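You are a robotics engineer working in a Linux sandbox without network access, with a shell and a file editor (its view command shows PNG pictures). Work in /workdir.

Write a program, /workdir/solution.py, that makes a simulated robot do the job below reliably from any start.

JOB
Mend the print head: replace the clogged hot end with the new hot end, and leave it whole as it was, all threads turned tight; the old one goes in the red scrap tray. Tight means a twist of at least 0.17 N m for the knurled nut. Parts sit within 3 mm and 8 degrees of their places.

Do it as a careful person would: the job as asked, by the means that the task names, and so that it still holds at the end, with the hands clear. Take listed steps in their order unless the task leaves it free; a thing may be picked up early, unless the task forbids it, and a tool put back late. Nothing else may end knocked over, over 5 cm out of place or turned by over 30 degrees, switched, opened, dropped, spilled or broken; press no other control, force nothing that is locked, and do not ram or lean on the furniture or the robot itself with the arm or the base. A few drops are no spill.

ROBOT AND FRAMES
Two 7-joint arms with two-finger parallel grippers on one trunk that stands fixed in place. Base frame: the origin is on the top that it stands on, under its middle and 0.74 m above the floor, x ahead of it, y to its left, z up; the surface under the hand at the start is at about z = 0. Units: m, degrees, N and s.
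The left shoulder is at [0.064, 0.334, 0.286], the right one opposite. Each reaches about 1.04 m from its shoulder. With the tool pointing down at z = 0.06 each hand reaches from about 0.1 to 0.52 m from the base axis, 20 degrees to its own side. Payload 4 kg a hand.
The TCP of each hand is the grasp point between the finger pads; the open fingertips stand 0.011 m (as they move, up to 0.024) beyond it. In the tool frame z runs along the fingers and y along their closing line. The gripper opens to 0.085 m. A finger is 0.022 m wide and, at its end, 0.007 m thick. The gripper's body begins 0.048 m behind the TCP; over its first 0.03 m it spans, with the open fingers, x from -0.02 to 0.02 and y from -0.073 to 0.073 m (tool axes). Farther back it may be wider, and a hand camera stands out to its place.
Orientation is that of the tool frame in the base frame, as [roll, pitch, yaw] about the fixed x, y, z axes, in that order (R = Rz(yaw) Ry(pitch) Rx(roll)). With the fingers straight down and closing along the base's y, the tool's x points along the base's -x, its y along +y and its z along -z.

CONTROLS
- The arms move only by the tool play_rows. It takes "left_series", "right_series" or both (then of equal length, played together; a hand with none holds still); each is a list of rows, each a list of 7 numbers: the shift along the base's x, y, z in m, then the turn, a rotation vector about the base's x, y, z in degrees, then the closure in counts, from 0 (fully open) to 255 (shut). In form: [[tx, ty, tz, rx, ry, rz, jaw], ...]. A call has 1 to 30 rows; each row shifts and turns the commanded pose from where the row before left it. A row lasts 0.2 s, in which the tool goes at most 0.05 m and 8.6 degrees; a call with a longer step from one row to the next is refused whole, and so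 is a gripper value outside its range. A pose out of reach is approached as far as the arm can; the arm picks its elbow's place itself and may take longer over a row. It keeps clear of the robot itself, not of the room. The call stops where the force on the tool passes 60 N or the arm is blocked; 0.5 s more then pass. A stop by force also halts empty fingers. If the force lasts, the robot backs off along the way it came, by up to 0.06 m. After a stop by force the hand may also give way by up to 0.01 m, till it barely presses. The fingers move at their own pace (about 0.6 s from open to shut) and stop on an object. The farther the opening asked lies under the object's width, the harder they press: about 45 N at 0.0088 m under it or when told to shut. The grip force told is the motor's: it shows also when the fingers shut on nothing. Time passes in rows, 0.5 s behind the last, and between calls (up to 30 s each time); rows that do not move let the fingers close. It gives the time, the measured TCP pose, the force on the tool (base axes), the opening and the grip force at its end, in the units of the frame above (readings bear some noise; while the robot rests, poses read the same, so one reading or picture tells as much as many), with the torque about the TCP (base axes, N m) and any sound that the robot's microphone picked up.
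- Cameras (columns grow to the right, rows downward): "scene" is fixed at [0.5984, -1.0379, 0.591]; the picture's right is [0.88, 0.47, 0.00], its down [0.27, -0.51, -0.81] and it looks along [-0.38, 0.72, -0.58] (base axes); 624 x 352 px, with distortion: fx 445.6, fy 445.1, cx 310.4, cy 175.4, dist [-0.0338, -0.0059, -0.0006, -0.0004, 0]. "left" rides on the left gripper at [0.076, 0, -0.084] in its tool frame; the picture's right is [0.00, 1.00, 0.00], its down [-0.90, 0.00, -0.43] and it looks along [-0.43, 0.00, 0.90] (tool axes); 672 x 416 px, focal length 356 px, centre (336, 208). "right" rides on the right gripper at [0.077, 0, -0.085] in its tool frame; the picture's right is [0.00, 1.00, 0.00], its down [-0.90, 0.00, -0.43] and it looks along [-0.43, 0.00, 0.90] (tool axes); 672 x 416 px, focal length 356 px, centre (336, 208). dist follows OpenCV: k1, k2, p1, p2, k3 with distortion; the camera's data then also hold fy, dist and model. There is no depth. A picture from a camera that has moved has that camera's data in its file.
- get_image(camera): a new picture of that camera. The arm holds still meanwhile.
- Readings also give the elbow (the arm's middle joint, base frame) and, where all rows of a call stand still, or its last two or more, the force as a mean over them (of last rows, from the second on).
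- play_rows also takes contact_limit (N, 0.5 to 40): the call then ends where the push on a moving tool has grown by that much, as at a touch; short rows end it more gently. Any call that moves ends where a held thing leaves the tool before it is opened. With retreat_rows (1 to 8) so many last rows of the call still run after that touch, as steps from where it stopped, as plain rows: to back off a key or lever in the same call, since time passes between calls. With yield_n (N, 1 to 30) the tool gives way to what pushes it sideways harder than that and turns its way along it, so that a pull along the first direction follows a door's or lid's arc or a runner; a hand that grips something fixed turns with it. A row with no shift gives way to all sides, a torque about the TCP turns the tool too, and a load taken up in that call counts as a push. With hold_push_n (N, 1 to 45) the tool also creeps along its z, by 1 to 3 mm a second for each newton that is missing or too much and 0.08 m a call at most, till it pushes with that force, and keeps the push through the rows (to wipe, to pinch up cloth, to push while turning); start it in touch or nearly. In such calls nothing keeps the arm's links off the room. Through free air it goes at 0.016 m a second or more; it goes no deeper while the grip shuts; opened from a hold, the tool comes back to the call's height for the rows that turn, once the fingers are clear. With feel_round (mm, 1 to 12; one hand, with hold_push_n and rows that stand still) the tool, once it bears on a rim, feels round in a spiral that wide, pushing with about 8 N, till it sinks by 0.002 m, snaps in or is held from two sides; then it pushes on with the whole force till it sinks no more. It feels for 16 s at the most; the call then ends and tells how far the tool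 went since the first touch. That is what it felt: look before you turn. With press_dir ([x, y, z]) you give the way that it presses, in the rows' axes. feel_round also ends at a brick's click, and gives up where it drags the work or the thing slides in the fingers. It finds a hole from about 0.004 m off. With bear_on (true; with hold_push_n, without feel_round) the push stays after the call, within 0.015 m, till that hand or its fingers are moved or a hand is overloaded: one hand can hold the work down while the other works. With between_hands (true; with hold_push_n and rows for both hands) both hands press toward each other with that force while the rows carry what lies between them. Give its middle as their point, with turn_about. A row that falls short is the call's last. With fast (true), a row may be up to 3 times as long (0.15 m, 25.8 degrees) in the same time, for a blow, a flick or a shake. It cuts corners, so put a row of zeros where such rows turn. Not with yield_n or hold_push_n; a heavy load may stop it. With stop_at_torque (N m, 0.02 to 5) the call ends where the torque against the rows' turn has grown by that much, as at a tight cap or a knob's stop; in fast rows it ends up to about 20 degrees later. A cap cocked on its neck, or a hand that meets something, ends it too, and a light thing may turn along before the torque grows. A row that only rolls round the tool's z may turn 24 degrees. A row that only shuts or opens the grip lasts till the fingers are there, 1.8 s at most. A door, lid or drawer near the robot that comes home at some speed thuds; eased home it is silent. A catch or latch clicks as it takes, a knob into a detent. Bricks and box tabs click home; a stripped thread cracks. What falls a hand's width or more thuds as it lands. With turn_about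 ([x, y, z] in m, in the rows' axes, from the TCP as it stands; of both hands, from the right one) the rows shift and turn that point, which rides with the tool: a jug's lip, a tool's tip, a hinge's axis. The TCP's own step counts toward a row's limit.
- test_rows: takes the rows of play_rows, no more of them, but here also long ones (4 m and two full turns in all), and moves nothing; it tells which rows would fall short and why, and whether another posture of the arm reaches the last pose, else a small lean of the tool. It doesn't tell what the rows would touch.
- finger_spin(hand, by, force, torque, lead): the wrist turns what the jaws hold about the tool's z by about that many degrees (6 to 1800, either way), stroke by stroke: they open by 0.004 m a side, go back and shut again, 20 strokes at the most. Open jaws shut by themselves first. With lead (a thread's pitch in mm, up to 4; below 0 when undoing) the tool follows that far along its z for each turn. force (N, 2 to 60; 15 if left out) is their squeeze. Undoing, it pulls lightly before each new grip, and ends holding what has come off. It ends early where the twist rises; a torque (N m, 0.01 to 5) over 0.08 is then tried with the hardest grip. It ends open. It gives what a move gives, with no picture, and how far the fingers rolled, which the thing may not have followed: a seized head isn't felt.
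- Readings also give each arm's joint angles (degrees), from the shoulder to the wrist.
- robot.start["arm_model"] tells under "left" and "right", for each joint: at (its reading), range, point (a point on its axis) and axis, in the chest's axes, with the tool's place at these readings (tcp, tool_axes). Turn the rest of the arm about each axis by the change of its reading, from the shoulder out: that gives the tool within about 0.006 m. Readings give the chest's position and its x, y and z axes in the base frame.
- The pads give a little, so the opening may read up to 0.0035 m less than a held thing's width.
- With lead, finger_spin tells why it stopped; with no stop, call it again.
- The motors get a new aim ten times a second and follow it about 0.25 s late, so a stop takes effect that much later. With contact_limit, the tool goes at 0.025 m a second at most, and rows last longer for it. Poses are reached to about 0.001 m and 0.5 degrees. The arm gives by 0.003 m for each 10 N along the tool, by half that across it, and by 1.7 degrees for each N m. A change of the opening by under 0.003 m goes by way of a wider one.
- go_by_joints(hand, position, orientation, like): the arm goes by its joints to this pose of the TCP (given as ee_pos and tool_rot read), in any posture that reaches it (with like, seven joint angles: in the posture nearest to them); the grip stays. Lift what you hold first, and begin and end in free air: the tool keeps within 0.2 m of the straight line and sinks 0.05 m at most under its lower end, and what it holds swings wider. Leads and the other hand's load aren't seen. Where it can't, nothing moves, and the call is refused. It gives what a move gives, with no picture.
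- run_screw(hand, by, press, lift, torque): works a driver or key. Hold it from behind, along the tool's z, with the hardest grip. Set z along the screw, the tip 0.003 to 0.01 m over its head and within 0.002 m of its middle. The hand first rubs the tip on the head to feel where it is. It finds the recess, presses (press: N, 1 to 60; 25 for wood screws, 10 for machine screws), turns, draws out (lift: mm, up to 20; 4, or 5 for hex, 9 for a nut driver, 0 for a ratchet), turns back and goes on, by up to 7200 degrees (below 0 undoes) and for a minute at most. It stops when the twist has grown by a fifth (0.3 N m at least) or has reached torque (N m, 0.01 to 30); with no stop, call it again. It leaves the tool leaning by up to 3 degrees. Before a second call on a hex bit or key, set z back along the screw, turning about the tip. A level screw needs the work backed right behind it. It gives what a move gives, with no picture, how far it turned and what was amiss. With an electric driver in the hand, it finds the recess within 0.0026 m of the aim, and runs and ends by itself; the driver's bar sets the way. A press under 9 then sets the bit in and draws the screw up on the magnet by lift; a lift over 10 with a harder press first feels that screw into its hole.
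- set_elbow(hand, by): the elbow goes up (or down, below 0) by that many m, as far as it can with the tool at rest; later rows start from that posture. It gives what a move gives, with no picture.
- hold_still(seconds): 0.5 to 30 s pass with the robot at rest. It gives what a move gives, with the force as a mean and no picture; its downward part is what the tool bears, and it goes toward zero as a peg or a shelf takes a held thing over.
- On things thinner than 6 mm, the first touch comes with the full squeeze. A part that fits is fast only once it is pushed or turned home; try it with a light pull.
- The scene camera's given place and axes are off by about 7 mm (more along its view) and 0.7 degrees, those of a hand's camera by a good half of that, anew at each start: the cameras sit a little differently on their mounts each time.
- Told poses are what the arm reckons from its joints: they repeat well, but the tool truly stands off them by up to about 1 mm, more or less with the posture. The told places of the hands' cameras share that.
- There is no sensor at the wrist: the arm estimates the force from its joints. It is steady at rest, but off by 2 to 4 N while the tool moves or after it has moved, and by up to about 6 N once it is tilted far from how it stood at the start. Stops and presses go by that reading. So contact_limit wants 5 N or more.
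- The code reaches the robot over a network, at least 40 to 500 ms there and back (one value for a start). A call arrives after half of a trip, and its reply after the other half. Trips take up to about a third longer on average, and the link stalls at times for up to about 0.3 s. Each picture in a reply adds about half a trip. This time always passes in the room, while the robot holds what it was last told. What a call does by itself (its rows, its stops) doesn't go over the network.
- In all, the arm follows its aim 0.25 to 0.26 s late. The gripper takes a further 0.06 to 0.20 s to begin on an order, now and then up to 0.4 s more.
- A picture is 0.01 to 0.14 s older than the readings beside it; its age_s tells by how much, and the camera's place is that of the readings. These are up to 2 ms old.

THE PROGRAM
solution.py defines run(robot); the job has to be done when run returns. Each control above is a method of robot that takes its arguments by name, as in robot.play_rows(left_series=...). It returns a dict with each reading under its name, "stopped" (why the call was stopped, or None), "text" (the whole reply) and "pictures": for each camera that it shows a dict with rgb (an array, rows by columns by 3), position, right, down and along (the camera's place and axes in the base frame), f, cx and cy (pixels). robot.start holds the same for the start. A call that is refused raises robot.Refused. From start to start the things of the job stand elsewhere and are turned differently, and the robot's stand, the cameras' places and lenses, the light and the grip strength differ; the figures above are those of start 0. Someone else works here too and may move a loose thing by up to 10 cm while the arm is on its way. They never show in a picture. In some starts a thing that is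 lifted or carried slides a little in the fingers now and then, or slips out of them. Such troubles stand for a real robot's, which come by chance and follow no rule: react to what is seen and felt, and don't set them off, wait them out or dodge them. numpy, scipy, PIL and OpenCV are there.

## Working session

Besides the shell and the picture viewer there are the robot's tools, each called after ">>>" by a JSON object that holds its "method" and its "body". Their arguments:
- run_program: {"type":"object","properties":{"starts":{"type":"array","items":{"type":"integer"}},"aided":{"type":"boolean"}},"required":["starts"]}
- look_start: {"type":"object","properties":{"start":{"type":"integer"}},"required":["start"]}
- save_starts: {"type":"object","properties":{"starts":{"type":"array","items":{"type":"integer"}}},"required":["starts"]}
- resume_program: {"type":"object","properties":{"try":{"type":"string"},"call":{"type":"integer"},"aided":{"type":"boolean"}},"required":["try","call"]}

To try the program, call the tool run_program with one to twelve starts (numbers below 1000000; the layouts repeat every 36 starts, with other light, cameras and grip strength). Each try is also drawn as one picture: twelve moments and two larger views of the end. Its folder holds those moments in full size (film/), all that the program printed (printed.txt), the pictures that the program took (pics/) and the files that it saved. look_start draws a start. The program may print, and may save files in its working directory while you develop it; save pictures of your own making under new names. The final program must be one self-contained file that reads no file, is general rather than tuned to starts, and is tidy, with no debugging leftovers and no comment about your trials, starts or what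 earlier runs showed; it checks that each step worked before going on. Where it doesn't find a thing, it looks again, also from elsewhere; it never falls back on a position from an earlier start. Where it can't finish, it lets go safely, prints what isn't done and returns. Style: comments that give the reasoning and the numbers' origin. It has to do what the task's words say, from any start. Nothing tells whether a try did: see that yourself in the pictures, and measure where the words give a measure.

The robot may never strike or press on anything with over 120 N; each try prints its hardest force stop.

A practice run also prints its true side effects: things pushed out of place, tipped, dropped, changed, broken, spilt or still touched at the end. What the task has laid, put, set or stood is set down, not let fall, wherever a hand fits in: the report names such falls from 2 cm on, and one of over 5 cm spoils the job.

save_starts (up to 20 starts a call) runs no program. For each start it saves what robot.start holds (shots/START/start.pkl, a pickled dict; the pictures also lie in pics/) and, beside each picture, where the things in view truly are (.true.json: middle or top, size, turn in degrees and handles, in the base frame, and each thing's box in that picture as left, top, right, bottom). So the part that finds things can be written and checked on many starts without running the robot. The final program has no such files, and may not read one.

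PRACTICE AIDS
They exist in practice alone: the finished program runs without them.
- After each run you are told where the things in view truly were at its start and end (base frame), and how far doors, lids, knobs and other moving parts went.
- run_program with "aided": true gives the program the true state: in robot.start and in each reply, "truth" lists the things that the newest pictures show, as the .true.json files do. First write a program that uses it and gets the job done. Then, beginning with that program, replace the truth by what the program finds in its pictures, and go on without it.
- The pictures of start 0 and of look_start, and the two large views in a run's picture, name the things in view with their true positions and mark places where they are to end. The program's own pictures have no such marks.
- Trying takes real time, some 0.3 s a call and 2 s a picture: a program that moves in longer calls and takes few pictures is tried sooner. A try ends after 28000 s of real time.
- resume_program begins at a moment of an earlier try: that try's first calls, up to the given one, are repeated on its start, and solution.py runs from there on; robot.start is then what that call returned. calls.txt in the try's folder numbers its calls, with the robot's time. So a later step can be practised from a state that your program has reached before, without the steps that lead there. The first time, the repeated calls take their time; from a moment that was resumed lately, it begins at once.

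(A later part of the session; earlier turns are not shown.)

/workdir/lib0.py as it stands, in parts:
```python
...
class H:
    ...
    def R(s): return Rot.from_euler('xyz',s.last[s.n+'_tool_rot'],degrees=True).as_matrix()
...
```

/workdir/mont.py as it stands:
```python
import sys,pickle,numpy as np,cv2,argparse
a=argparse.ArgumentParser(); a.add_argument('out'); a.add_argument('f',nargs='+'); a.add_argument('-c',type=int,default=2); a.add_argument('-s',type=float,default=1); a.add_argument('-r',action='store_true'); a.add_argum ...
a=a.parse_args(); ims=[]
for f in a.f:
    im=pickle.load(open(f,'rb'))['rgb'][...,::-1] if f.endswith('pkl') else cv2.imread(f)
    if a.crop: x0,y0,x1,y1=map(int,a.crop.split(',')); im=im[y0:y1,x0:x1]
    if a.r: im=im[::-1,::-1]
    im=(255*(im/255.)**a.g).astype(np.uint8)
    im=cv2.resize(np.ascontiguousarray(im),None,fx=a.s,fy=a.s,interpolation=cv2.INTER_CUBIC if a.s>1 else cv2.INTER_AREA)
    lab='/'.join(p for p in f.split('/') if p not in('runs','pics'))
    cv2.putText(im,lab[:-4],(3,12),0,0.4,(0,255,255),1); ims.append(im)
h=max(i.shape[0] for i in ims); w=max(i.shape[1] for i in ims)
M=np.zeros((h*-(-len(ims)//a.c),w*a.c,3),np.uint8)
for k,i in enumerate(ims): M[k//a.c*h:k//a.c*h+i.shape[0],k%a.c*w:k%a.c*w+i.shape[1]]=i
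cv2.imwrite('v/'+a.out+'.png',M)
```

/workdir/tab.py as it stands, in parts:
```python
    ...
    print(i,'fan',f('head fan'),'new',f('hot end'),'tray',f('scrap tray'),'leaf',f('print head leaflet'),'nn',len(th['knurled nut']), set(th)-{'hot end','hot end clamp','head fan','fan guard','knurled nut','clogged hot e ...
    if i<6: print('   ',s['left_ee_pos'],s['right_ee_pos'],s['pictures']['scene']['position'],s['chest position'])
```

View /workdir/v/m1.png

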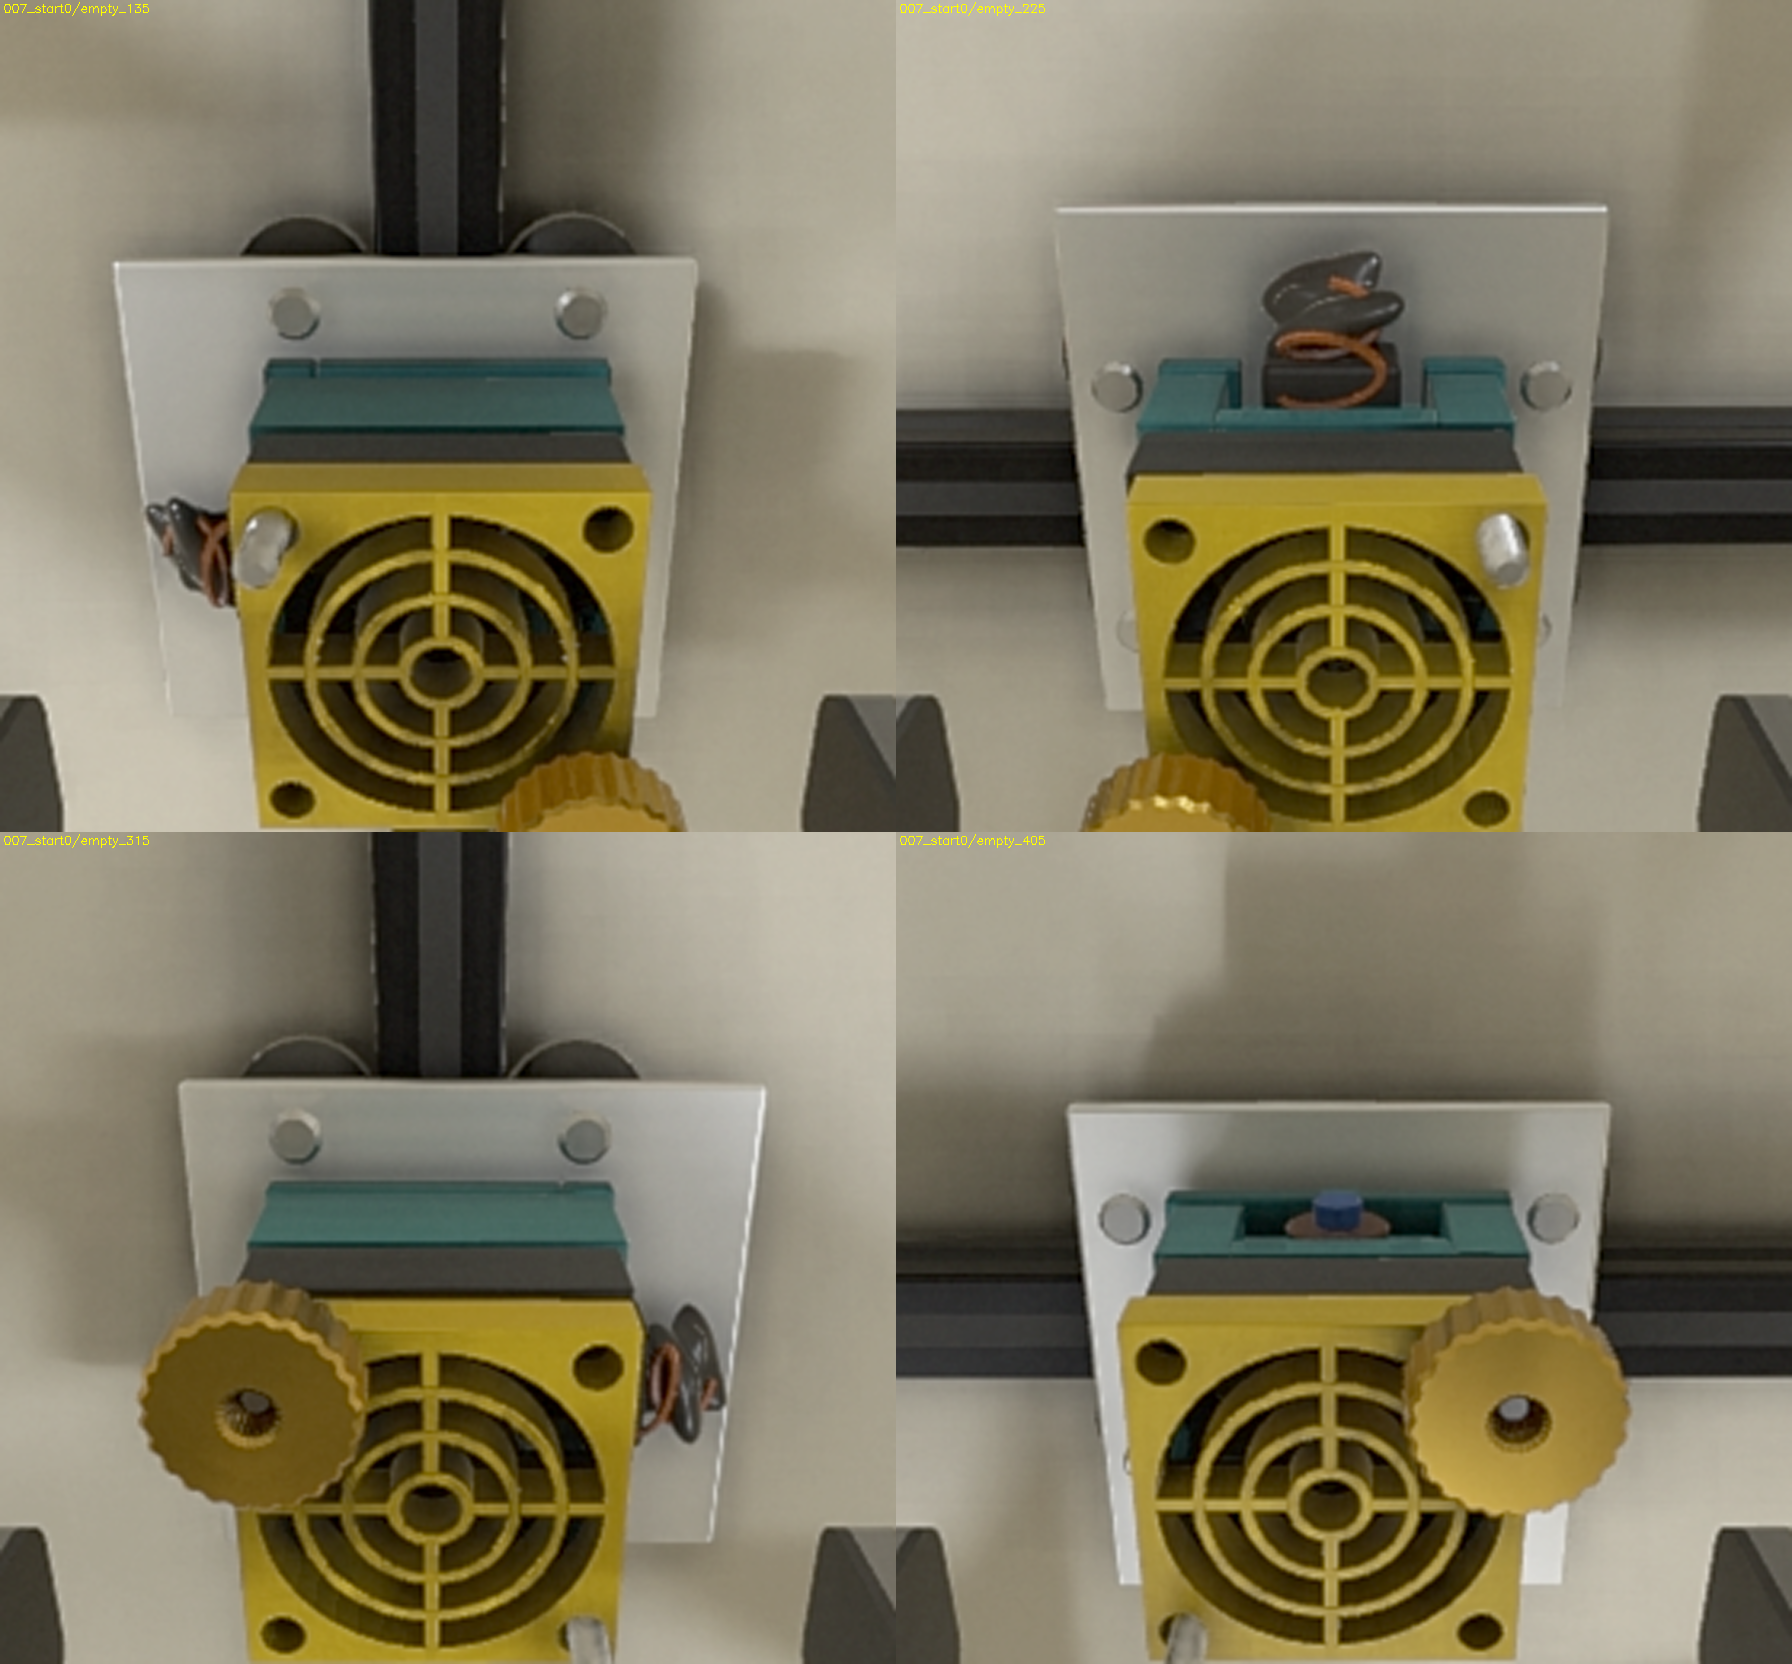

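View /workdir/v/m2.png

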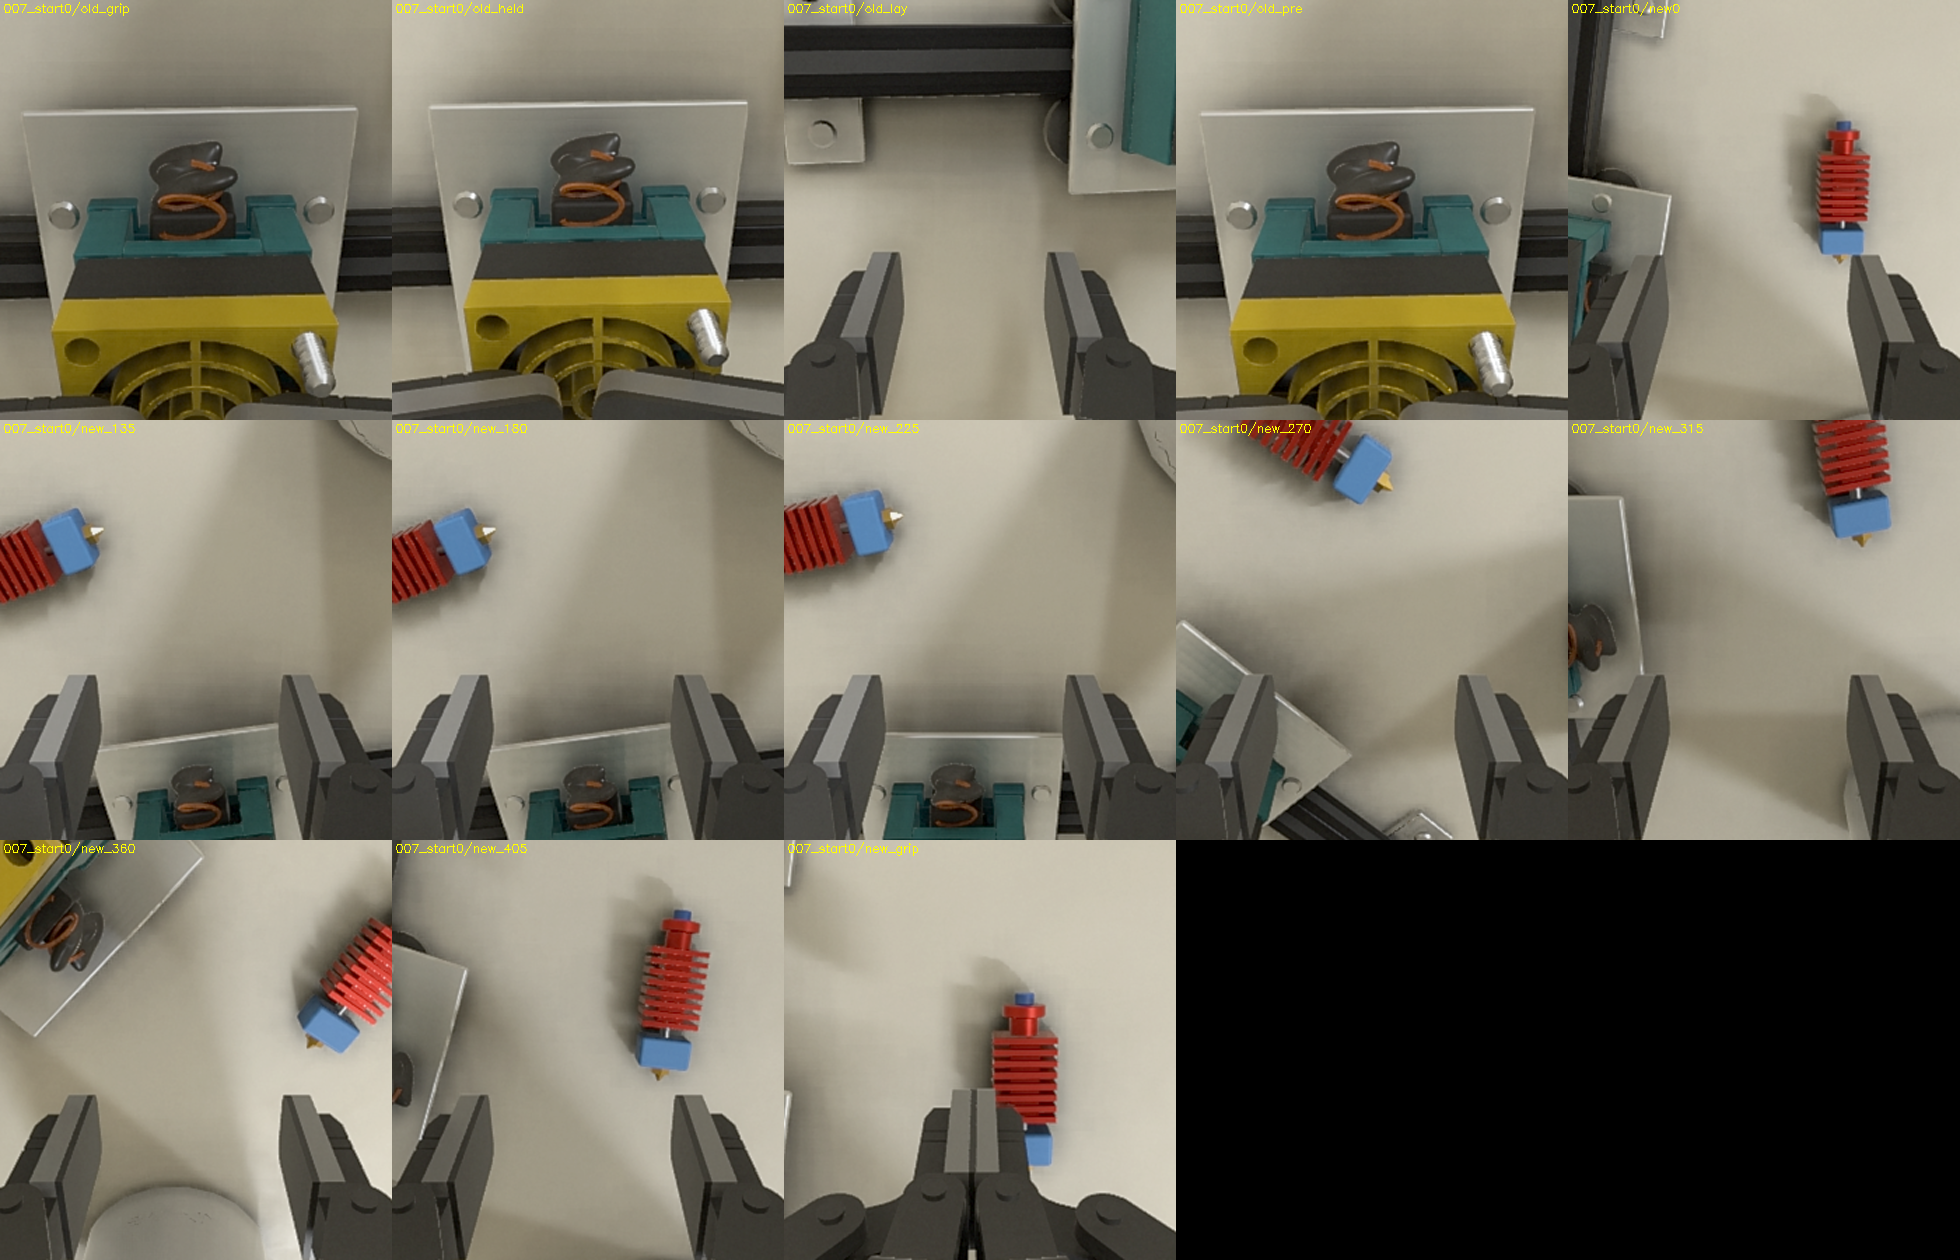

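```bash
mkdir -p /workdir/src; cd /workdir; cat > src/10_geom.py <<'E'
import itertools
from types import SimpleNamespace

import cv2
import numpy as np
from scipy import ndimage
from scipy.spatial import ConvexHull
from scipy.spatial.transform import Rotation

MM = 0.001
UP = np.array([0.0, 0.0, 1.0])


class Trouble(Exception):
    """A step did not work; the caller may try it again."""


class Slipped(Trouble):
    """The held part has left the fingers."""


# ---------------------------------------------------------------------------
# Poses: 4x4 matrices, metres and degrees
# ---------------------------------------------------------------------------

def shift(x=0.0, y=0.0, z=0.0):
    pose = np.eye(4)
    pose[:3, 3] = x, y, z
    return pose


def turn(x=0.0, y=0.0, z=0.0):
    """The turn by a rotation vector in degrees."""
    pose = np.eye(4)
    pose[:3, :3] = cv2.Rodrigues(np.radians([x, y, z]))[0]
    return pose


def nudge(six):
    """A small motion: three shifts in mm, then a rotation vector in degrees."""
    pose = turn(*six[3:])
    pose[:3, 3] = np.asarray(six[:3]) * MM
    return pose


def inverse(pose):
    return np.linalg.inv(pose)


def apply(pose, points):
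    return points @ pose[:3, :3].T + pose[:3, 3]


def raised(pose, by):
    return shift(z=by) @ pose


def at_height(pose, z):
    return raised(pose, z - pose[2, 3])


def turn_between(a, b):
    """Rotation vector (base axes, degrees) that takes pose a's axes to b's."""
    return Rotation.from_matrix(b[:3, :3] @ a[:3, :3].T).as_rotvec(degrees=True)


def wrap(degrees, period=360.0):
    return (degrees + period / 2) % period - period / 2


def bearing(vector):
    return np.degrees(np.arctan2(vector[1], vector[0]))


def tilt(pose):
    """Angle of a pose's z axis from straight up."""
    return np.degrees(np.arccos(np.clip(pose[2, 2], -1, 1)))


def apart(a, b):
    """Level distance between two poses."""
    return np.hypot(*(a[:2, 3] - b[:2, 3]))


def unit(vectors):
    return vectors / (np.linalg.norm(vectors, axis=-1, keepdims=True) + 1e-12)


E
cat > src/20_models.py <<'E'
# ---------------------------------------------------------------------------
# Shapes. Sizes are in mm, measured in the hand cameras' pictures.
# ---------------------------------------------------------------------------

def rectangle(x0, x1, y0, y1):
    return np.array([[x0, y0], [x1, y0], [x1, y1], [x0, y1]], float)


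def circle(radius, x=0.0, y=0.0, corners=24):
    angles = np.arange(corners) * 2 * np.pi / corners
    return np.c_[x + radius * np.cos(angles), y + radius * np.sin(angles)]


def edge_samples(a, b, face_a, face_b, smooth=False):
    """Rows of (point, direction, the two faces' normals, smooth), 1.5 mm apart."""
    count = int(np.clip(np.linalg.norm(b - a) / (1.5 * MM), 1, 36))
    points = a + np.outer((np.arange(count) + 0.5) / count, b - a)
    return np.c_[points, np.tile([*unit(b - a), *face_a, *face_b, smooth], (count, 1))]


class Prism:
    """An anticlockwise outline drawn out from low to high along an axis.

    The outline is in (x, y) for the axis z and in (x, z) for the axis y. A prism
    that is not sharp hides what is behind it but offers no edges to fit.
    """

    def __init__(self, colour, outline, low, high, axis='z', sharp=True):
        order = [0, 1, 2] if axis == 'z' else [0, 2, 1]
        count = len(outline)
        ends = [np.c_[outline, np.full(count, h)][:, order] * MM for h in (low, high)]
        step = np.roll(outline, -1, axis=0) - outline
        walls = unit(np.c_[step[:, 1], -step[:, 0], np.zeros(count)][:, order])
        cap = UP[order]
        self.colour = colour
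        self.corners = np.vstack(ends)
        self.planes = np.unique(ConvexHull(self.corners).equations.round(7), axis=0)
        self.edges = []
        for i in range(count if sharp else 0):
            j = (i + 1) % count
            self.edges += [
                edge_samples(ends[0][i], ends[0][j], walls[i], -cap),
                edge_samples(ends[1][i], ends[1][j], walls[i], cap),
                edge_samples(ends[0][j], ends[1][j], walls[i], walls[j], walls[i] @ walls[j] > 0.8)]

    def hides(self, eye, points):
        """Whether the sight lines to the points pass through it, 0.2 mm deep or more."""
        normals = self.planes[:, :3]
        height = points @ normals.T + self.planes[:, 3] + 0.2 * MM
        climb = (eye - points) @ normals.T
        cut = -height / np.where(np.abs(climb) < 1e-12, 1e-12, climb)
        enters = np.where(climb < 0, cut, 0).max(axis=1)
        leaves = np.where(climb >= 0, cut, 1).min(axis=1)
        return enters < leaves


def mark(outline, z, facing=1):
    """Edges of a hole, ring or label on a level face."""
    points = np.c_[outline, np.full(len(outline), z)] * MM
    return [edge_samples(a, b, facing * UP, facing * UP)
            for a, b in zip(points, np.roll(points, -1, axis=0))]


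class Shape:
    """A rigid thing made of prisms, with marks on its faces."""

    def __init__(self, prisms, marks=()):
        self.prisms = prisms
        self.edges = np.vstack([e for p in prisms for e in p.edges] + [e for m in marks for e in m])
        self.corners = np.vstack([p.corners for p in prisms])
        self.low, self.high = self.corners.min(axis=0), self.corners.max(axis=0)

    def hides(self, pose, eye, points):
        back = inverse(pose)
        eye, points = apply(back, eye), apply(back, points)
        return np.any([p.hides(eye, points) for p in self.prisms], axis=0)

    def visible_edges(self, pose, eye):
        """Points and directions, in its own frame, of the edges seen from the eye."""
        sight = unit(apply(inverse(pose), eye) - self.edges[:, :3])
        front_a = (sight * self.edges[:, 6:9]).sum(axis=1) > 0
        front_b = (sight * self.edges[:, 9:12]).sum(axis=1) > 0
        edges = self.edges[np.where(self.edges[:, 12] > 0, front_a != front_b, front_a | front_b)]
        edges = edges[~self.hides(pose, eye, apply(pose, edges[:, :3]))]
        return edges[:, :3], edges[:, 3:6]


E
cat > dev.py <<'E'
import pickle,json,sys,glob,os
def load_src(*names):
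    g={}
    for n in names: exec(compile(open(glob.glob(f'/workdir/src/{n}*')[0]).read(),n,'exec'),g)
    return g
E
cat > meas.py <<'E'
from dev import *
globals().update(load_src('10','20'))
from scipy.optimize import least_squares
def pic(f):
    P=pickle.load(open(f,'rb')); T=np.eye(4); R=np.c_[P['right'],P['down'],P['along']]; u,_,vt=np.linalg.svd(R); T[:3,:3]=u@vt; T[:3,3]=P['position']; P['T']=T
    P['img']=cv2.GaussianBlur(P['rgb'].astype(np.float32),(0,0),0.6); return P
def proj(P,D,X,fs=1):
    c=apply(inverse(P['T']@D),X); return c[:,:2]/c[:,2:]*P['f']*fs+[P['cx']-.5,P['cy']-.5]
def search(P,uv,t,rng):
    n=np.c_[-t[:,1],t[:,0]]; s=np.arange(-rng-1,rng+1.01,.5)
    pr=0
    for k in (-1.5,0,1.5):
        g=(uv[:,None]+s[None,:,None]*n[:,None]+k*t[:,None]).astype(np.float32)
        pr=pr+cv2.remap(P['img'],g[...,0],g[...,1],cv2.INTER_LINEAR,borderMode=cv2.BORDER_REPLICATE)/3
    G=np.linalg.norm(pr[:,2:]-pr[:,:-2],axis=2); s=s[2:-2]
    a,b,c=G[:,:-2],G[:,1:-1],G[:,2:]
    sc=np.where((b>=a)&(b>=c)&(b>6),np.sqrt(b)*np.exp(-.5*(s/(rng*.6))**2),0); k=sc.argmax(1); i=np.arange(len(k))
    off=s[k]+.25*(a[i,k]-c[i,k])/(a[i,k]-2*b[i,k]+c[i,k]-1e-6)
    return uv+n*off[:,None],n,sc[i,k]>0
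def overlay(P,D,items,fs=1,crop=None,S=4):
    im=(255*(P['rgb'][...,::-1]/255.)**.7).astype(np.uint8); eye=(P['T']@D)[:3,3]; U=[]
    for sh,T in items:
        p,_=sh.visible_edges(T,eye); X=apply(T,p)
        for s2,T2 in items:
            if s2 is not sh or T2 is not T: X=X[~s2.hides(T2,eye,X)]
        U.append(proj(P,D,X,fs))
    U=np.vstack(U); x0,y0,x1,y1=crop
    im=cv2.resize(np.ascontiguousarray(im[y0:y1,x0:x1]),None,fx=S,fy=S,interpolation=cv2.INTER_CUBIC)
    for u in (U-[x0,y0]+.5)*S-.5: cv2.circle(im,(int(round(u[0])),int(round(u[1]))),1,(0,255,0),-1)
    return im
def ortho(P,D,T,z,half=55,res=5,fs=1):
    g=np.arange(-half*res,half*res+1)/res; X,Y=np.meshgrid(g,-g)
    uv=proj(P,D,apply(T,np.c_[X.ravel(),Y.ravel(),np.full(X.size,z)]*MM),fs).astype(np.float32).reshape(*X.shape,2)
    im=cv2.remap((255*(P['rgb'][...,::-1]/255.)**.7).astype(np.uint8),uv[...,0],uv[...,1],cv2.INTER_CUBIC); o=im.copy()
    for k in range(-half//10*10+10,half+1,10):
        q=(k+half)*res; cv2.line(o,(q,0),(q,9999),(0,255,0)); cv2.line(o,(0,q),(9999,q),(0,255,0)); cv2.putText(im,str(k),(q,10),0,.35,(0,0,255)); cv2.putText(im,str(-k),(0,q),0,.35,(0,0,255))
    return cv2.addWeighted(im,.8,o,.2,0)
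HEAD=shift(0.2616,-0.2786)@turn(z=-45)
E
cat > m1.py <<'E'
from meas import *
holes=[mark(circle(3.1,x,y),82) for x in(-20,20) for y in (-20,20)]
G=Shape([Prism('y',rectangle(-25,25,-25,25),73,82)]+[Prism('y',circle(11.7,s,s),82,96) for s in (-20,20)],holes+[mark(circle(23),82)])
Ps=[pic(f'runs/003_start0/a{i}.pkl') for i in range(7)]+[pic('runs/003_start0/leaf1.pkl')]
x=np.zeros(11)
def un(x): return nudge(x[:6]),nudge([*x[6:9],0,0,0])@HEAD@turn(z=x[9]),1+x[10]/100
for rng in (14,10,7,5,3,3,2,2):
    D,H,fs=un(x); obs=[]
    for P in Ps:
        p,d=G.visible_edges(H,(P['T']@D)[:3,3]); uv=proj(P,D,apply(H,p),fs); t=unit(proj(P,D,apply(H,p+d*1e-4),fs)-uv)
        q,n,ok=search(P,uv,t,rng); obs.append((P,p[ok],q[ok],n[ok]))
    def res(x,sp=False):
        D,H,fs=un(x); r=[((proj(P,D,apply(H,p),fs)-q)*n).sum(1) for P,p,q,n in obs]
        return r if sp else np.concatenate(r+[x/[3,3,3,.3,.3,.3,1,1,1,1,.3]*rng])
    x=least_squares(res,x,loss='cauchy',f_scale=rng/4).x
print(x.round(2),[(len(r),np.median(abs(r)).round(2)) for r in res(x,True)])
pickle.dump(un(x),open('cal0.pkl','wb')); D,H,fs=un(x)
cv2.imwrite('v/m1.png',np.hstack([overlay(P,D,[(G,H)],fs,(256,140,416,300)) for P in Ps[1:4]]))
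for i in range(6):
    s=pickle.load(open(f'shots/{i}/start.pkl','rb'))
    for h in('left','right'):
        P=s['pictures'][h]; R=Rotation.from_euler('xyz',s[h+'_tool_rot'],degrees=True).as_matrix()
        print(i,h,(R.T@(P['position']-s[h+'_ee_pos'])*1000).round(1),(R.T@P['along']).round(3),P['f'],P['cx'],P['rgb'].shape,P.get('dist'))
E
python m1.py
```

```text
[  1.27   1.77 -10.72  -0.17   0.22   0.08   0.73  -0.63  -1.99  -0.09
  -0.03] [(428, np.float64(0.52)), (392, np.float64(0.44)), (421, np.float64(0.44)), (390, np.float64(0.62)), (395, np.float64(0.71)), (418, np.float64(0.51)), (419, np.float64(0.42)), (368, np.float64(0.47))]
0 left [ 75.3   0.  -82.8] [-0.431 -0.     0.903] 356.4 336.0 (416, 672, 3) None
0 right [ 77.3  -0.9 -85.6] [-0.43  -0.002  0.903] 356.4 336.0 (416, 672, 3) None
1 left [ 77.3   1.2 -84. ] [-0.43   0.     0.903] 356.4 336.0 (416, 672, 3) None
1 right [ 77.3  -0.3 -85.1] [-0.431  0.     0.903] 356.4 336.0 (416, 672, 3) None
2 left [ 75.8   0.4 -83.9] [-0.432 -0.001  0.902] 356.4 336.0 (416, 672, 3) None
2 right [ 77.   -1.1 -85.6] [-0.431 -0.001  0.903] 356.4 336.0 (416, 672, 3) None
3 left [ 78.1  -0.6 -84. ] [-0.43  -0.001  0.903] 356.4 336.0 (416, 672, 3) None
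3 right [ 76.9   1.4 -86.2] [-0.43  -0.001  0.903] 356.4 336.0 (416, 672, 3) None
4 left [ 77.2  -0.9 -83.9] [-0.43  -0.002  0.903] 356.4 336.0 (416, 672, 3) None
4 right [ 77.3   1.2 -85.5] [-0.43  -0.001  0.903] 356.4 336.0 (416, 672, 3) None
5 left [ 76.6   1.  -83.6] [-0.43  -0.001  0.903] 356.4 336.0 (416, 672, 3) None
5 right [ 75.6  -0.7 -85.6] [-0.429 -0.002  0.903] 356.4 336.0 (416, 672, 3) None
```

View /workdir/v/m1.png

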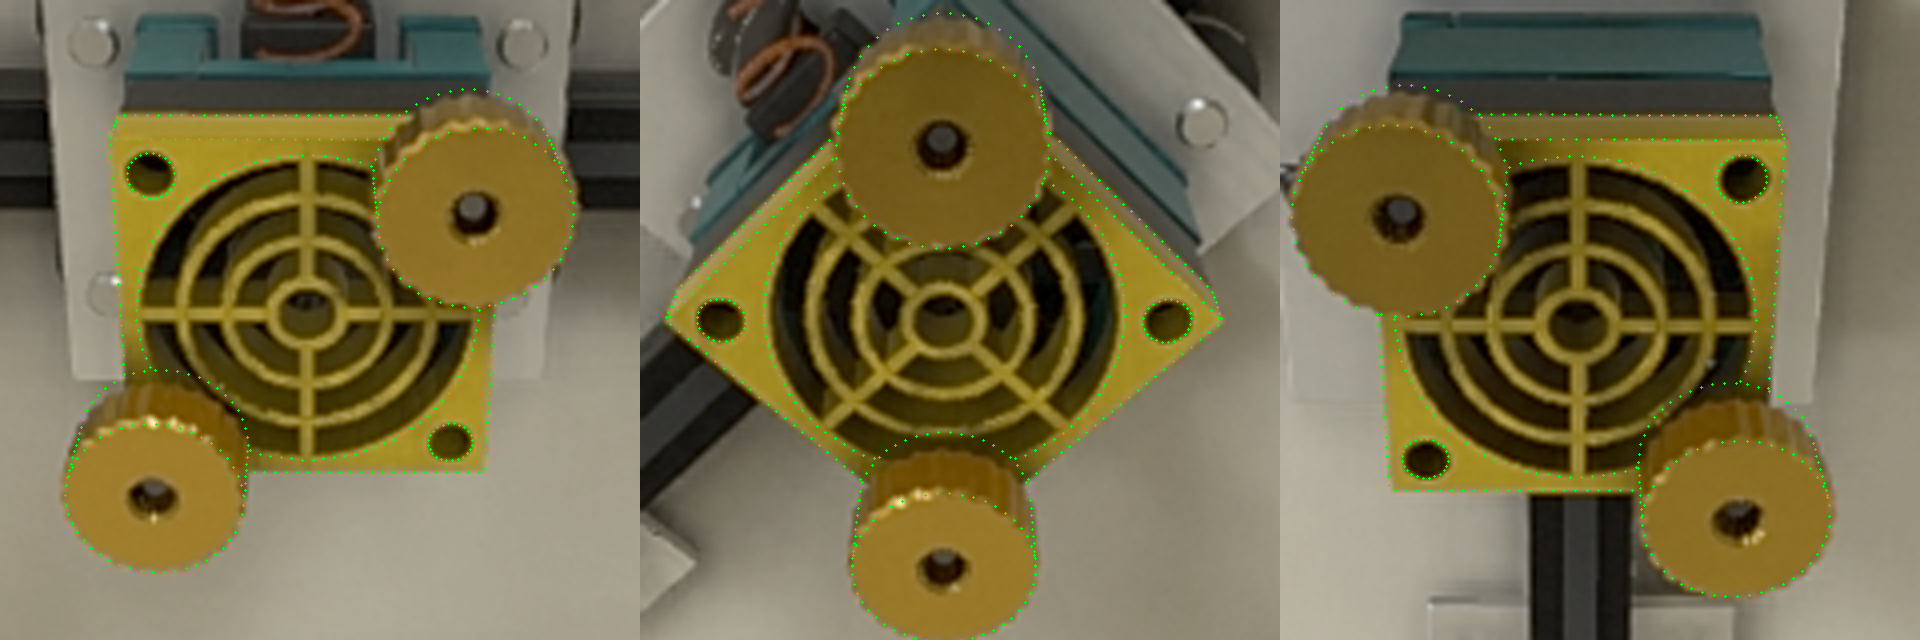

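```bash
cd /workdir; cat > m1.py <<'E'
from meas import *
holes=[mark(circle(3.1,x,y),82) for x in(-20,20) for y in (-20,20)]
G=Shape([Prism('y',rectangle(-25,25,-25,25),73,82)]+[Prism('y',circle(11.7,s,s),86,96) for s in (-20,20)],holes+[mark(circle(23),82)])
Ps=[pic(f'runs/003_start0/a{i}.pkl') for i in range(7)]+[pic('runs/003_start0/leaf1.pkl'),pic('runs/004_start0/n0.pkl'),pic('runs/004_start0/n1.pkl'),pic('runs/006_start0/s2.pkl')]
for pf in (.01,5):
  x=np.zeros(11); x[:3]=1.3,1.8,-10
  def un(x): return nudge(x[:6]),nudge([*x[6:9],0,0,0])@HEAD@turn(z=x[9]),1+x[10]/100
  for rng in (7,5,3,3,2,2):
    D,H,fs=un(x); obs=[]
    for P in Ps:
        p,d=G.visible_edges(H,(P['T']@D)[:3,3]); uv=proj(P,D,apply(H,p),fs); t=unit(proj(P,D,apply(H,p+d*1e-4),fs)-uv)
        q,n,ok=search(P,uv,t,rng); obs.append((P,p[ok],q[ok],n[ok]))
    def res(x,sp=False):
        D,H,fs=un(x); r=[((proj(P,D,apply(H,p),fs)-q)*n).sum(1) for P,p,q,n in obs]
        return r if sp else np.concatenate(r+[x/[30,30,30,3,3,3,1,1,.01,1,pf]*rng])
    x=least_squares(res,x,loss='soft_l1',f_scale=rng/4).x
  print(x.round(2),[float(np.median(abs(r)).round(2)) for r in res(x,True)])
  if pf<1: pickle.dump(un(x),open('cal0.pkl','wb'))
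  D,H,fs=un(x)
  for P,p,q,n in obs:
    f=lambda y:((proj(P,D,apply(nudge([*y[:3],0,0,0])@H@turn(z=y[3]),p),fs)-q)*n).sum(1)
    y=least_squares(f,np.zeros(4),loss='soft_l1',f_scale=.5).x; print('   ',y.round(2),np.median(abs(f(y))).round(2),end='')
  print()
E
python m1.py; python mont.py m1 shots/[0-5]/pics/000_left.png  shots/[0-5]/pics/000_right.png --crop 100,230,572,416 -c 4 -g 0.7
```

```text
[  2.25   2.85 -11.72  -0.16  -0.09  -0.2    0.88  -0.82  -0.     0.14
  -0.  ] [0.67, 0.47, 0.41, 0.53, 0.61, 0.44, 0.41, 0.67, 0.57, 0.42, 0.5]
    [ 0.27 -0.27  0.3   0.13] 0.5    [ 0.21  0.41 -0.81 -0.13] 0.39    [ 0.19  0.1  -0.43  0.11] 0.35    [ 0.41 -0.02 -0.58  0.12] 0.45    [ 0.1  -0.06 -0.34 -0.04] 0.64    [-0.11 -0.38 -0.8   0.05] 0.41    [-0.22 -0.3  -0.61  0.07] 0.33    [ 0.1   0.19 -1.07 -0.16] 0.46    [ 0.07 -0.14  0.07  0.02] 0.58    [ 0.07  0.02  0.12 -0.  ] 0.34    [ 0.02 -0.95 -1.7   0.1 ] 0.54
[  2.49   2.46 -10.27  -0.28  -0.17  -0.22   0.86  -0.82  -0.     0.13
  -0.85] [0.82, 0.46, 0.4, 0.53, 0.59, 0.43, 0.42, 0.69, 0.59, 0.4, 0.5]
    [ 0.07 -0.31  1.17 -0.1 ] 0.6    [ 0.18  0.35 -0.66 -0.1 ] 0.39    [ 0.13  0.1  -0.29  0.15] 0.36    [ 0.36  0.02 -0.43  0.15] 0.47    [ 0.08 -0.04 -0.29 -0.06] 0.61    [-0.12 -0.29 -0.65  0.07] 0.41    [-0.22 -0.29 -0.59  0.1 ] 0.36    [ 0.21  0.3  -1.28 -0.18] 0.44    [ 0.09 -0.18  0.17  0.06] 0.6    [0.04 0.04 0.01 0.02] 0.38    [ 0.07 -0.87 -1.4   0.18] 0.52
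```

View /workdir/v/m1.png

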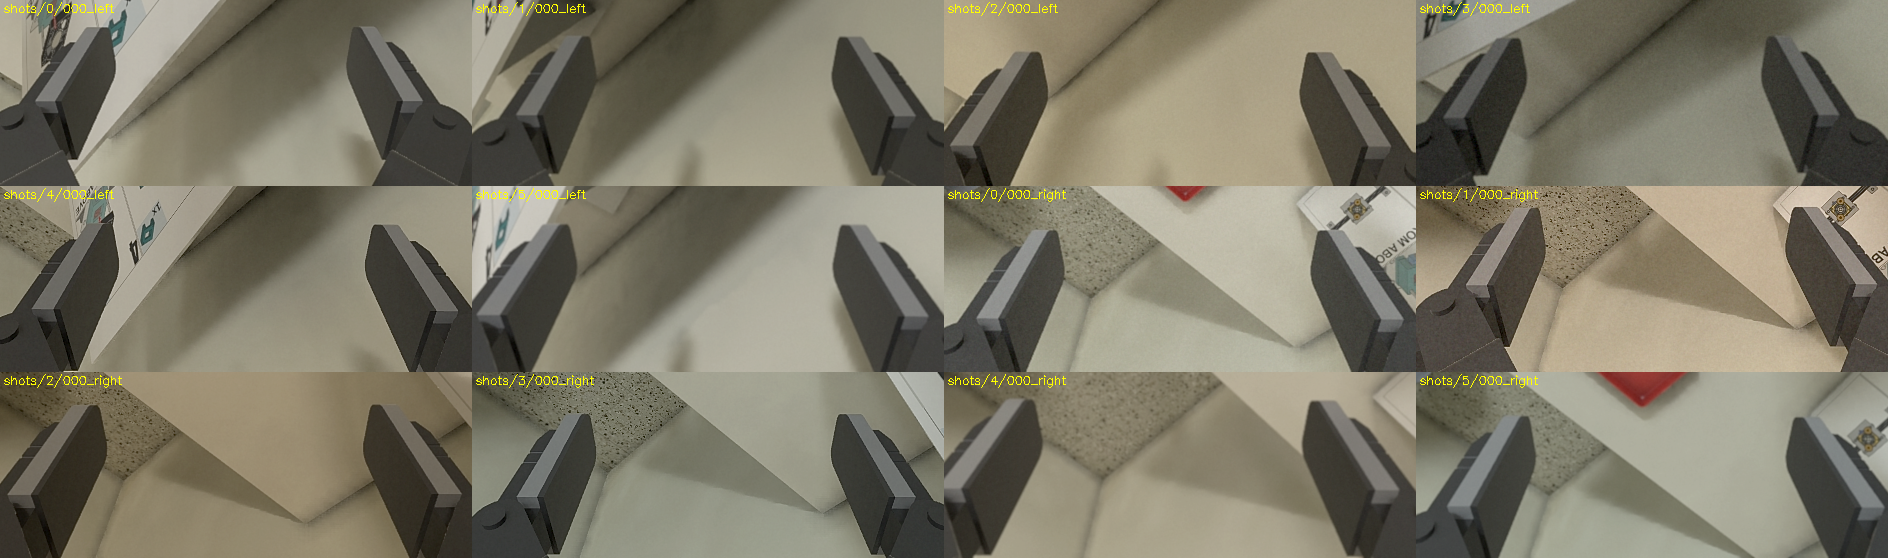

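```bash
cd /workdir; cat >> meas.py <<'E'
from scipy.spatial import cKDTree
def fitdims(build,dims,scenes,D0,freeD=False,pri=(1,1,.01,.01,.01,1),rngs=(6,4,3,2.5,2,2),pv=.3,fixed=()):
    """scenes: (pic, shape index, pose, group). one pose offset per group + small per-view shift"""
    names=[k for k in dims if k not in fixed]; d=dict(dims); groups=sorted({s[3] for s in scenes}); ng=len(groups); nv=len(scenes)
    x=np.zeros(8+6*ng+3*nv)
    def pose(x,i):
        g=groups.index(scenes[i][3]); return nudge([*x[8+6*ng+3*i:][:3],0,0,0])@scenes[i][2]@nudge(x[8+6*g:14+6*g])
    def pj(P,x,X):
        c=apply(inverse(P['T']@D0@nudge(x[:6])),X); u=c[:,:2]/c[:,2:]; u=u*(1+x[7]/100*(u**2).sum(1,keepdims=True))
        return u*P['f']*(1+x[6]/100)+[P['cx']-.5,P['cy']-.5]
    for rng in rngs:
        S=build(SimpleNamespace(**d)); dS=[build(SimpleNamespace(**{**d,k:d[k]+1e-7})) for k in names]; obs=[]
        for i,(P,k,_,g) in enumerate(scenes):
            H=pose(x,i); p,t=S[k].visible_edges(H,(P['T']@D0@nudge(x[:6]))[:3,3]); idx=cKDTree(S[k].edges[:,:3]).query(p)[1]
            uv=pj(P,x,apply(H,p)); t=unit(pj(P,x,apply(H,p+t*1e-4))-uv); q,n,ok=search(P,uv,t,rng)
            J=np.stack([(s[k].edges[idx,:3]-p)/1e-7 for s in dS],-1); obs.append((P,p[ok],J[ok],q[ok],n[ok]))
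        w=np.r_[[30,30,30,3,3,3,freeD,freeD*5] if freeD else [1e-3]*8,list(pri)*ng,[pv]*3*nv,[3]*len(names)]
        def res(y,sp=False):
            r=[((pj(P,y,apply(pose(y,i),p+J@y[len(x):]))-q)*n).sum(1) for i,(P,p,J,q,n) in enumerate(obs)]
            return r if sp else np.concatenate(r+[y/w])
        y=least_squares(res,np.r_[x,np.zeros(len(names))],loss='soft_l1',f_scale=rng/6,max_nfev=12,x_scale='jac').x
        x=y[:len(x)]
        for k,v in zip(names,y[len(x):]): d[k]+=v
    print({k:round(float(v),2) for k,v in d.items()}); print('cam',x[:8].round(2),'groups',x[8:8+6*ng].round(2).tolist()); print('res',[float(np.median(abs(r)).round(2)) for r in res(y,True)]); print('views',x[8+6*ng:].round(1).tolist())
    return build(SimpleNamespace(**d)),[pose(x,i) for i in range(nv)],D0@nudge(x[:6])
def jit(d): return {k:v+0.00137*(i+1) for i,(k,v) in enumerate(d.items())}
def sq(h): return rectangle(-h,h,-h,h)
E
cat > m2.py <<'E'
from meas import *
D,H,fs=pickle.load(open('cal0.pkl','rb'))
def build(d):
    holes=[mark(circle(d.hole,x,y),d.gt) for x in(-20,20) for y in (-20,20)]
    plate=[Prism('',rectangle(-d.px,d.px,-d.py0,d.py1),d.pz-.3,d.pz),Prism('',rectangle(-d.rl,d.rl,-d.rw,d.rw),d.rz0,d.rz)]+[Prism('',circle(d.br,a*d.bx,b*d.by),d.pz,d.bz) for a in(-1,1) for b in(-1,1)]
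    st=[Prism('',sq(d.cw),d.pz,d.ct),Prism('',sq(24.99),d.ct,d.ft,sharp=False),Prism('y',sq(d.gw),d.ft,d.gt)]+[Prism('y',circle(d.nr,s,s),d.n0,d.n1) for s in (-20,20)]
    return [Shape(plate+st,holes+[mark(circle(d.ring),d.gt)]+[mark(circle(d.bore,s,s),d.n1) for s in(-20,20)])]
dims=jit(dict(hole=3.1,gt=82,px=37,py0=47,py1=37,pz=31,rl=130,rw=10,rz0=4,rz=24,br=3.5,bx=31.5,by=21,bz=33,cw=26,ct=58,ft=73,gw=25,nr=11.7,n0=86,n1=96,ring=23,bore=3.2))
Ps=[pic(f'runs/003_start0/a{i}.pkl') for i in range(6)]+[pic('runs/003_start0/leaf1.pkl'),pic('runs/004_start0/n0.pkl'),pic('runs/004_start0/n1.pkl'),pic('runs/006_start0/s2.pkl')]
S,T,D=fitdims(build,dims,[(P,0,H,0) for P in Ps],D,freeD=1,fixed=('gt',))
S,T,D=fitdims(build,dims,[(P,0,H,0) for P in Ps],D,freeD=.001,fixed=('gt',))
pickle.dump((D,H,1),open('cal1.pkl','wb'))
cv2.imwrite('v/m1.png',np.hstack([overlay(Ps[i],D,[(S[0],T[i])],1,(186,80,456,330),3) for i in (1,2)]))
E
time python m2.py
```

```text
{'hole': 2.91, 'gt': 82.0, 'px': 42.0, 'py0': 48.77, 'py1': 40.11, 'pz': 29.15, 'rl': 129.82, 'rw': 9.68, 'rz0': 4.7, 'rz': 23.29, 'br': 3.61, 'bx': 33.8, 'by': 22.08, 'bz': 33.78, 'cw': 26.14, 'ct': 59.14, 'ft': 72.74, 'gw': 24.92, 'nr': 12.16, 'n0': 86.87, 'n1': 95.14, 'ring': 22.09, 'bore': 2.88}
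cam [-0.58  0.68 -0.13  0.23  0.12  0.21  0.18  0.03] groups [0.16, 0.01, -0.0, -0.0, -0.06, -0.26]
res [0.32, 0.26, 0.18, 0.22, 0.31, 0.22, 0.22, 0.3, 0.25, 0.2]
views [0.0, 0.2, 0.1, 0.0, 0.1, -0.2, -0.0, 0.1, -0.1, 0.1, 0.1, -0.1, -0.0, -0.1, -0.0, -0.5, 0.0, -0.1, -0.3, -0.2, 0.0, 0.1, -0.1, -0.0, 0.3, 0.1, 0.3, -0.0, -0.6, 0.5]
{'hole': 2.91, 'gt': 82.0, 'px': 42.01, 'py0': 48.79, 'py1': 40.12, 'pz': 29.15, 'rl': 129.91, 'rw': 9.69, 'rz0': 4.65, 'rz': 23.28, 'br': 3.63, 'bx': 33.78, 'by': 22.09, 'bz': 33.74, 'cw': 26.1, 'ct': 58.97, 'ft': 72.74, 'gw': 24.92, 'nr': 12.16, 'n0': 86.87, 'n1': 95.14, 'ring': 22.09, 'bore': 2.88}
cam [ 0.08  0.03  0.32  0.01 -0.03  0.04  0.    0.  ] groups [0.14, 0.01, -0.0, -0.0, -0.05, -0.3]
res [0.33, 0.27, 0.19, 0.23, 0.31, 0.22, 0.21, 0.29, 0.26, 0.2]
views [-0.0, 0.1, 0.2, 0.0, 0.1, -0.1, -0.0, 0.1, -0.1, 0.1, 0.1, -0.1, 0.0, -0.1, -0.0, -0.5, 0.0, -0.0, -0.3, -0.1, -0.0, 0.1, -0.1, -0.1, 0.3, 0.1, 0.2, -0.0, -0.7, 0.6]
real	0m21.740s
user	0m35.113s
sys	0m0.238s
```

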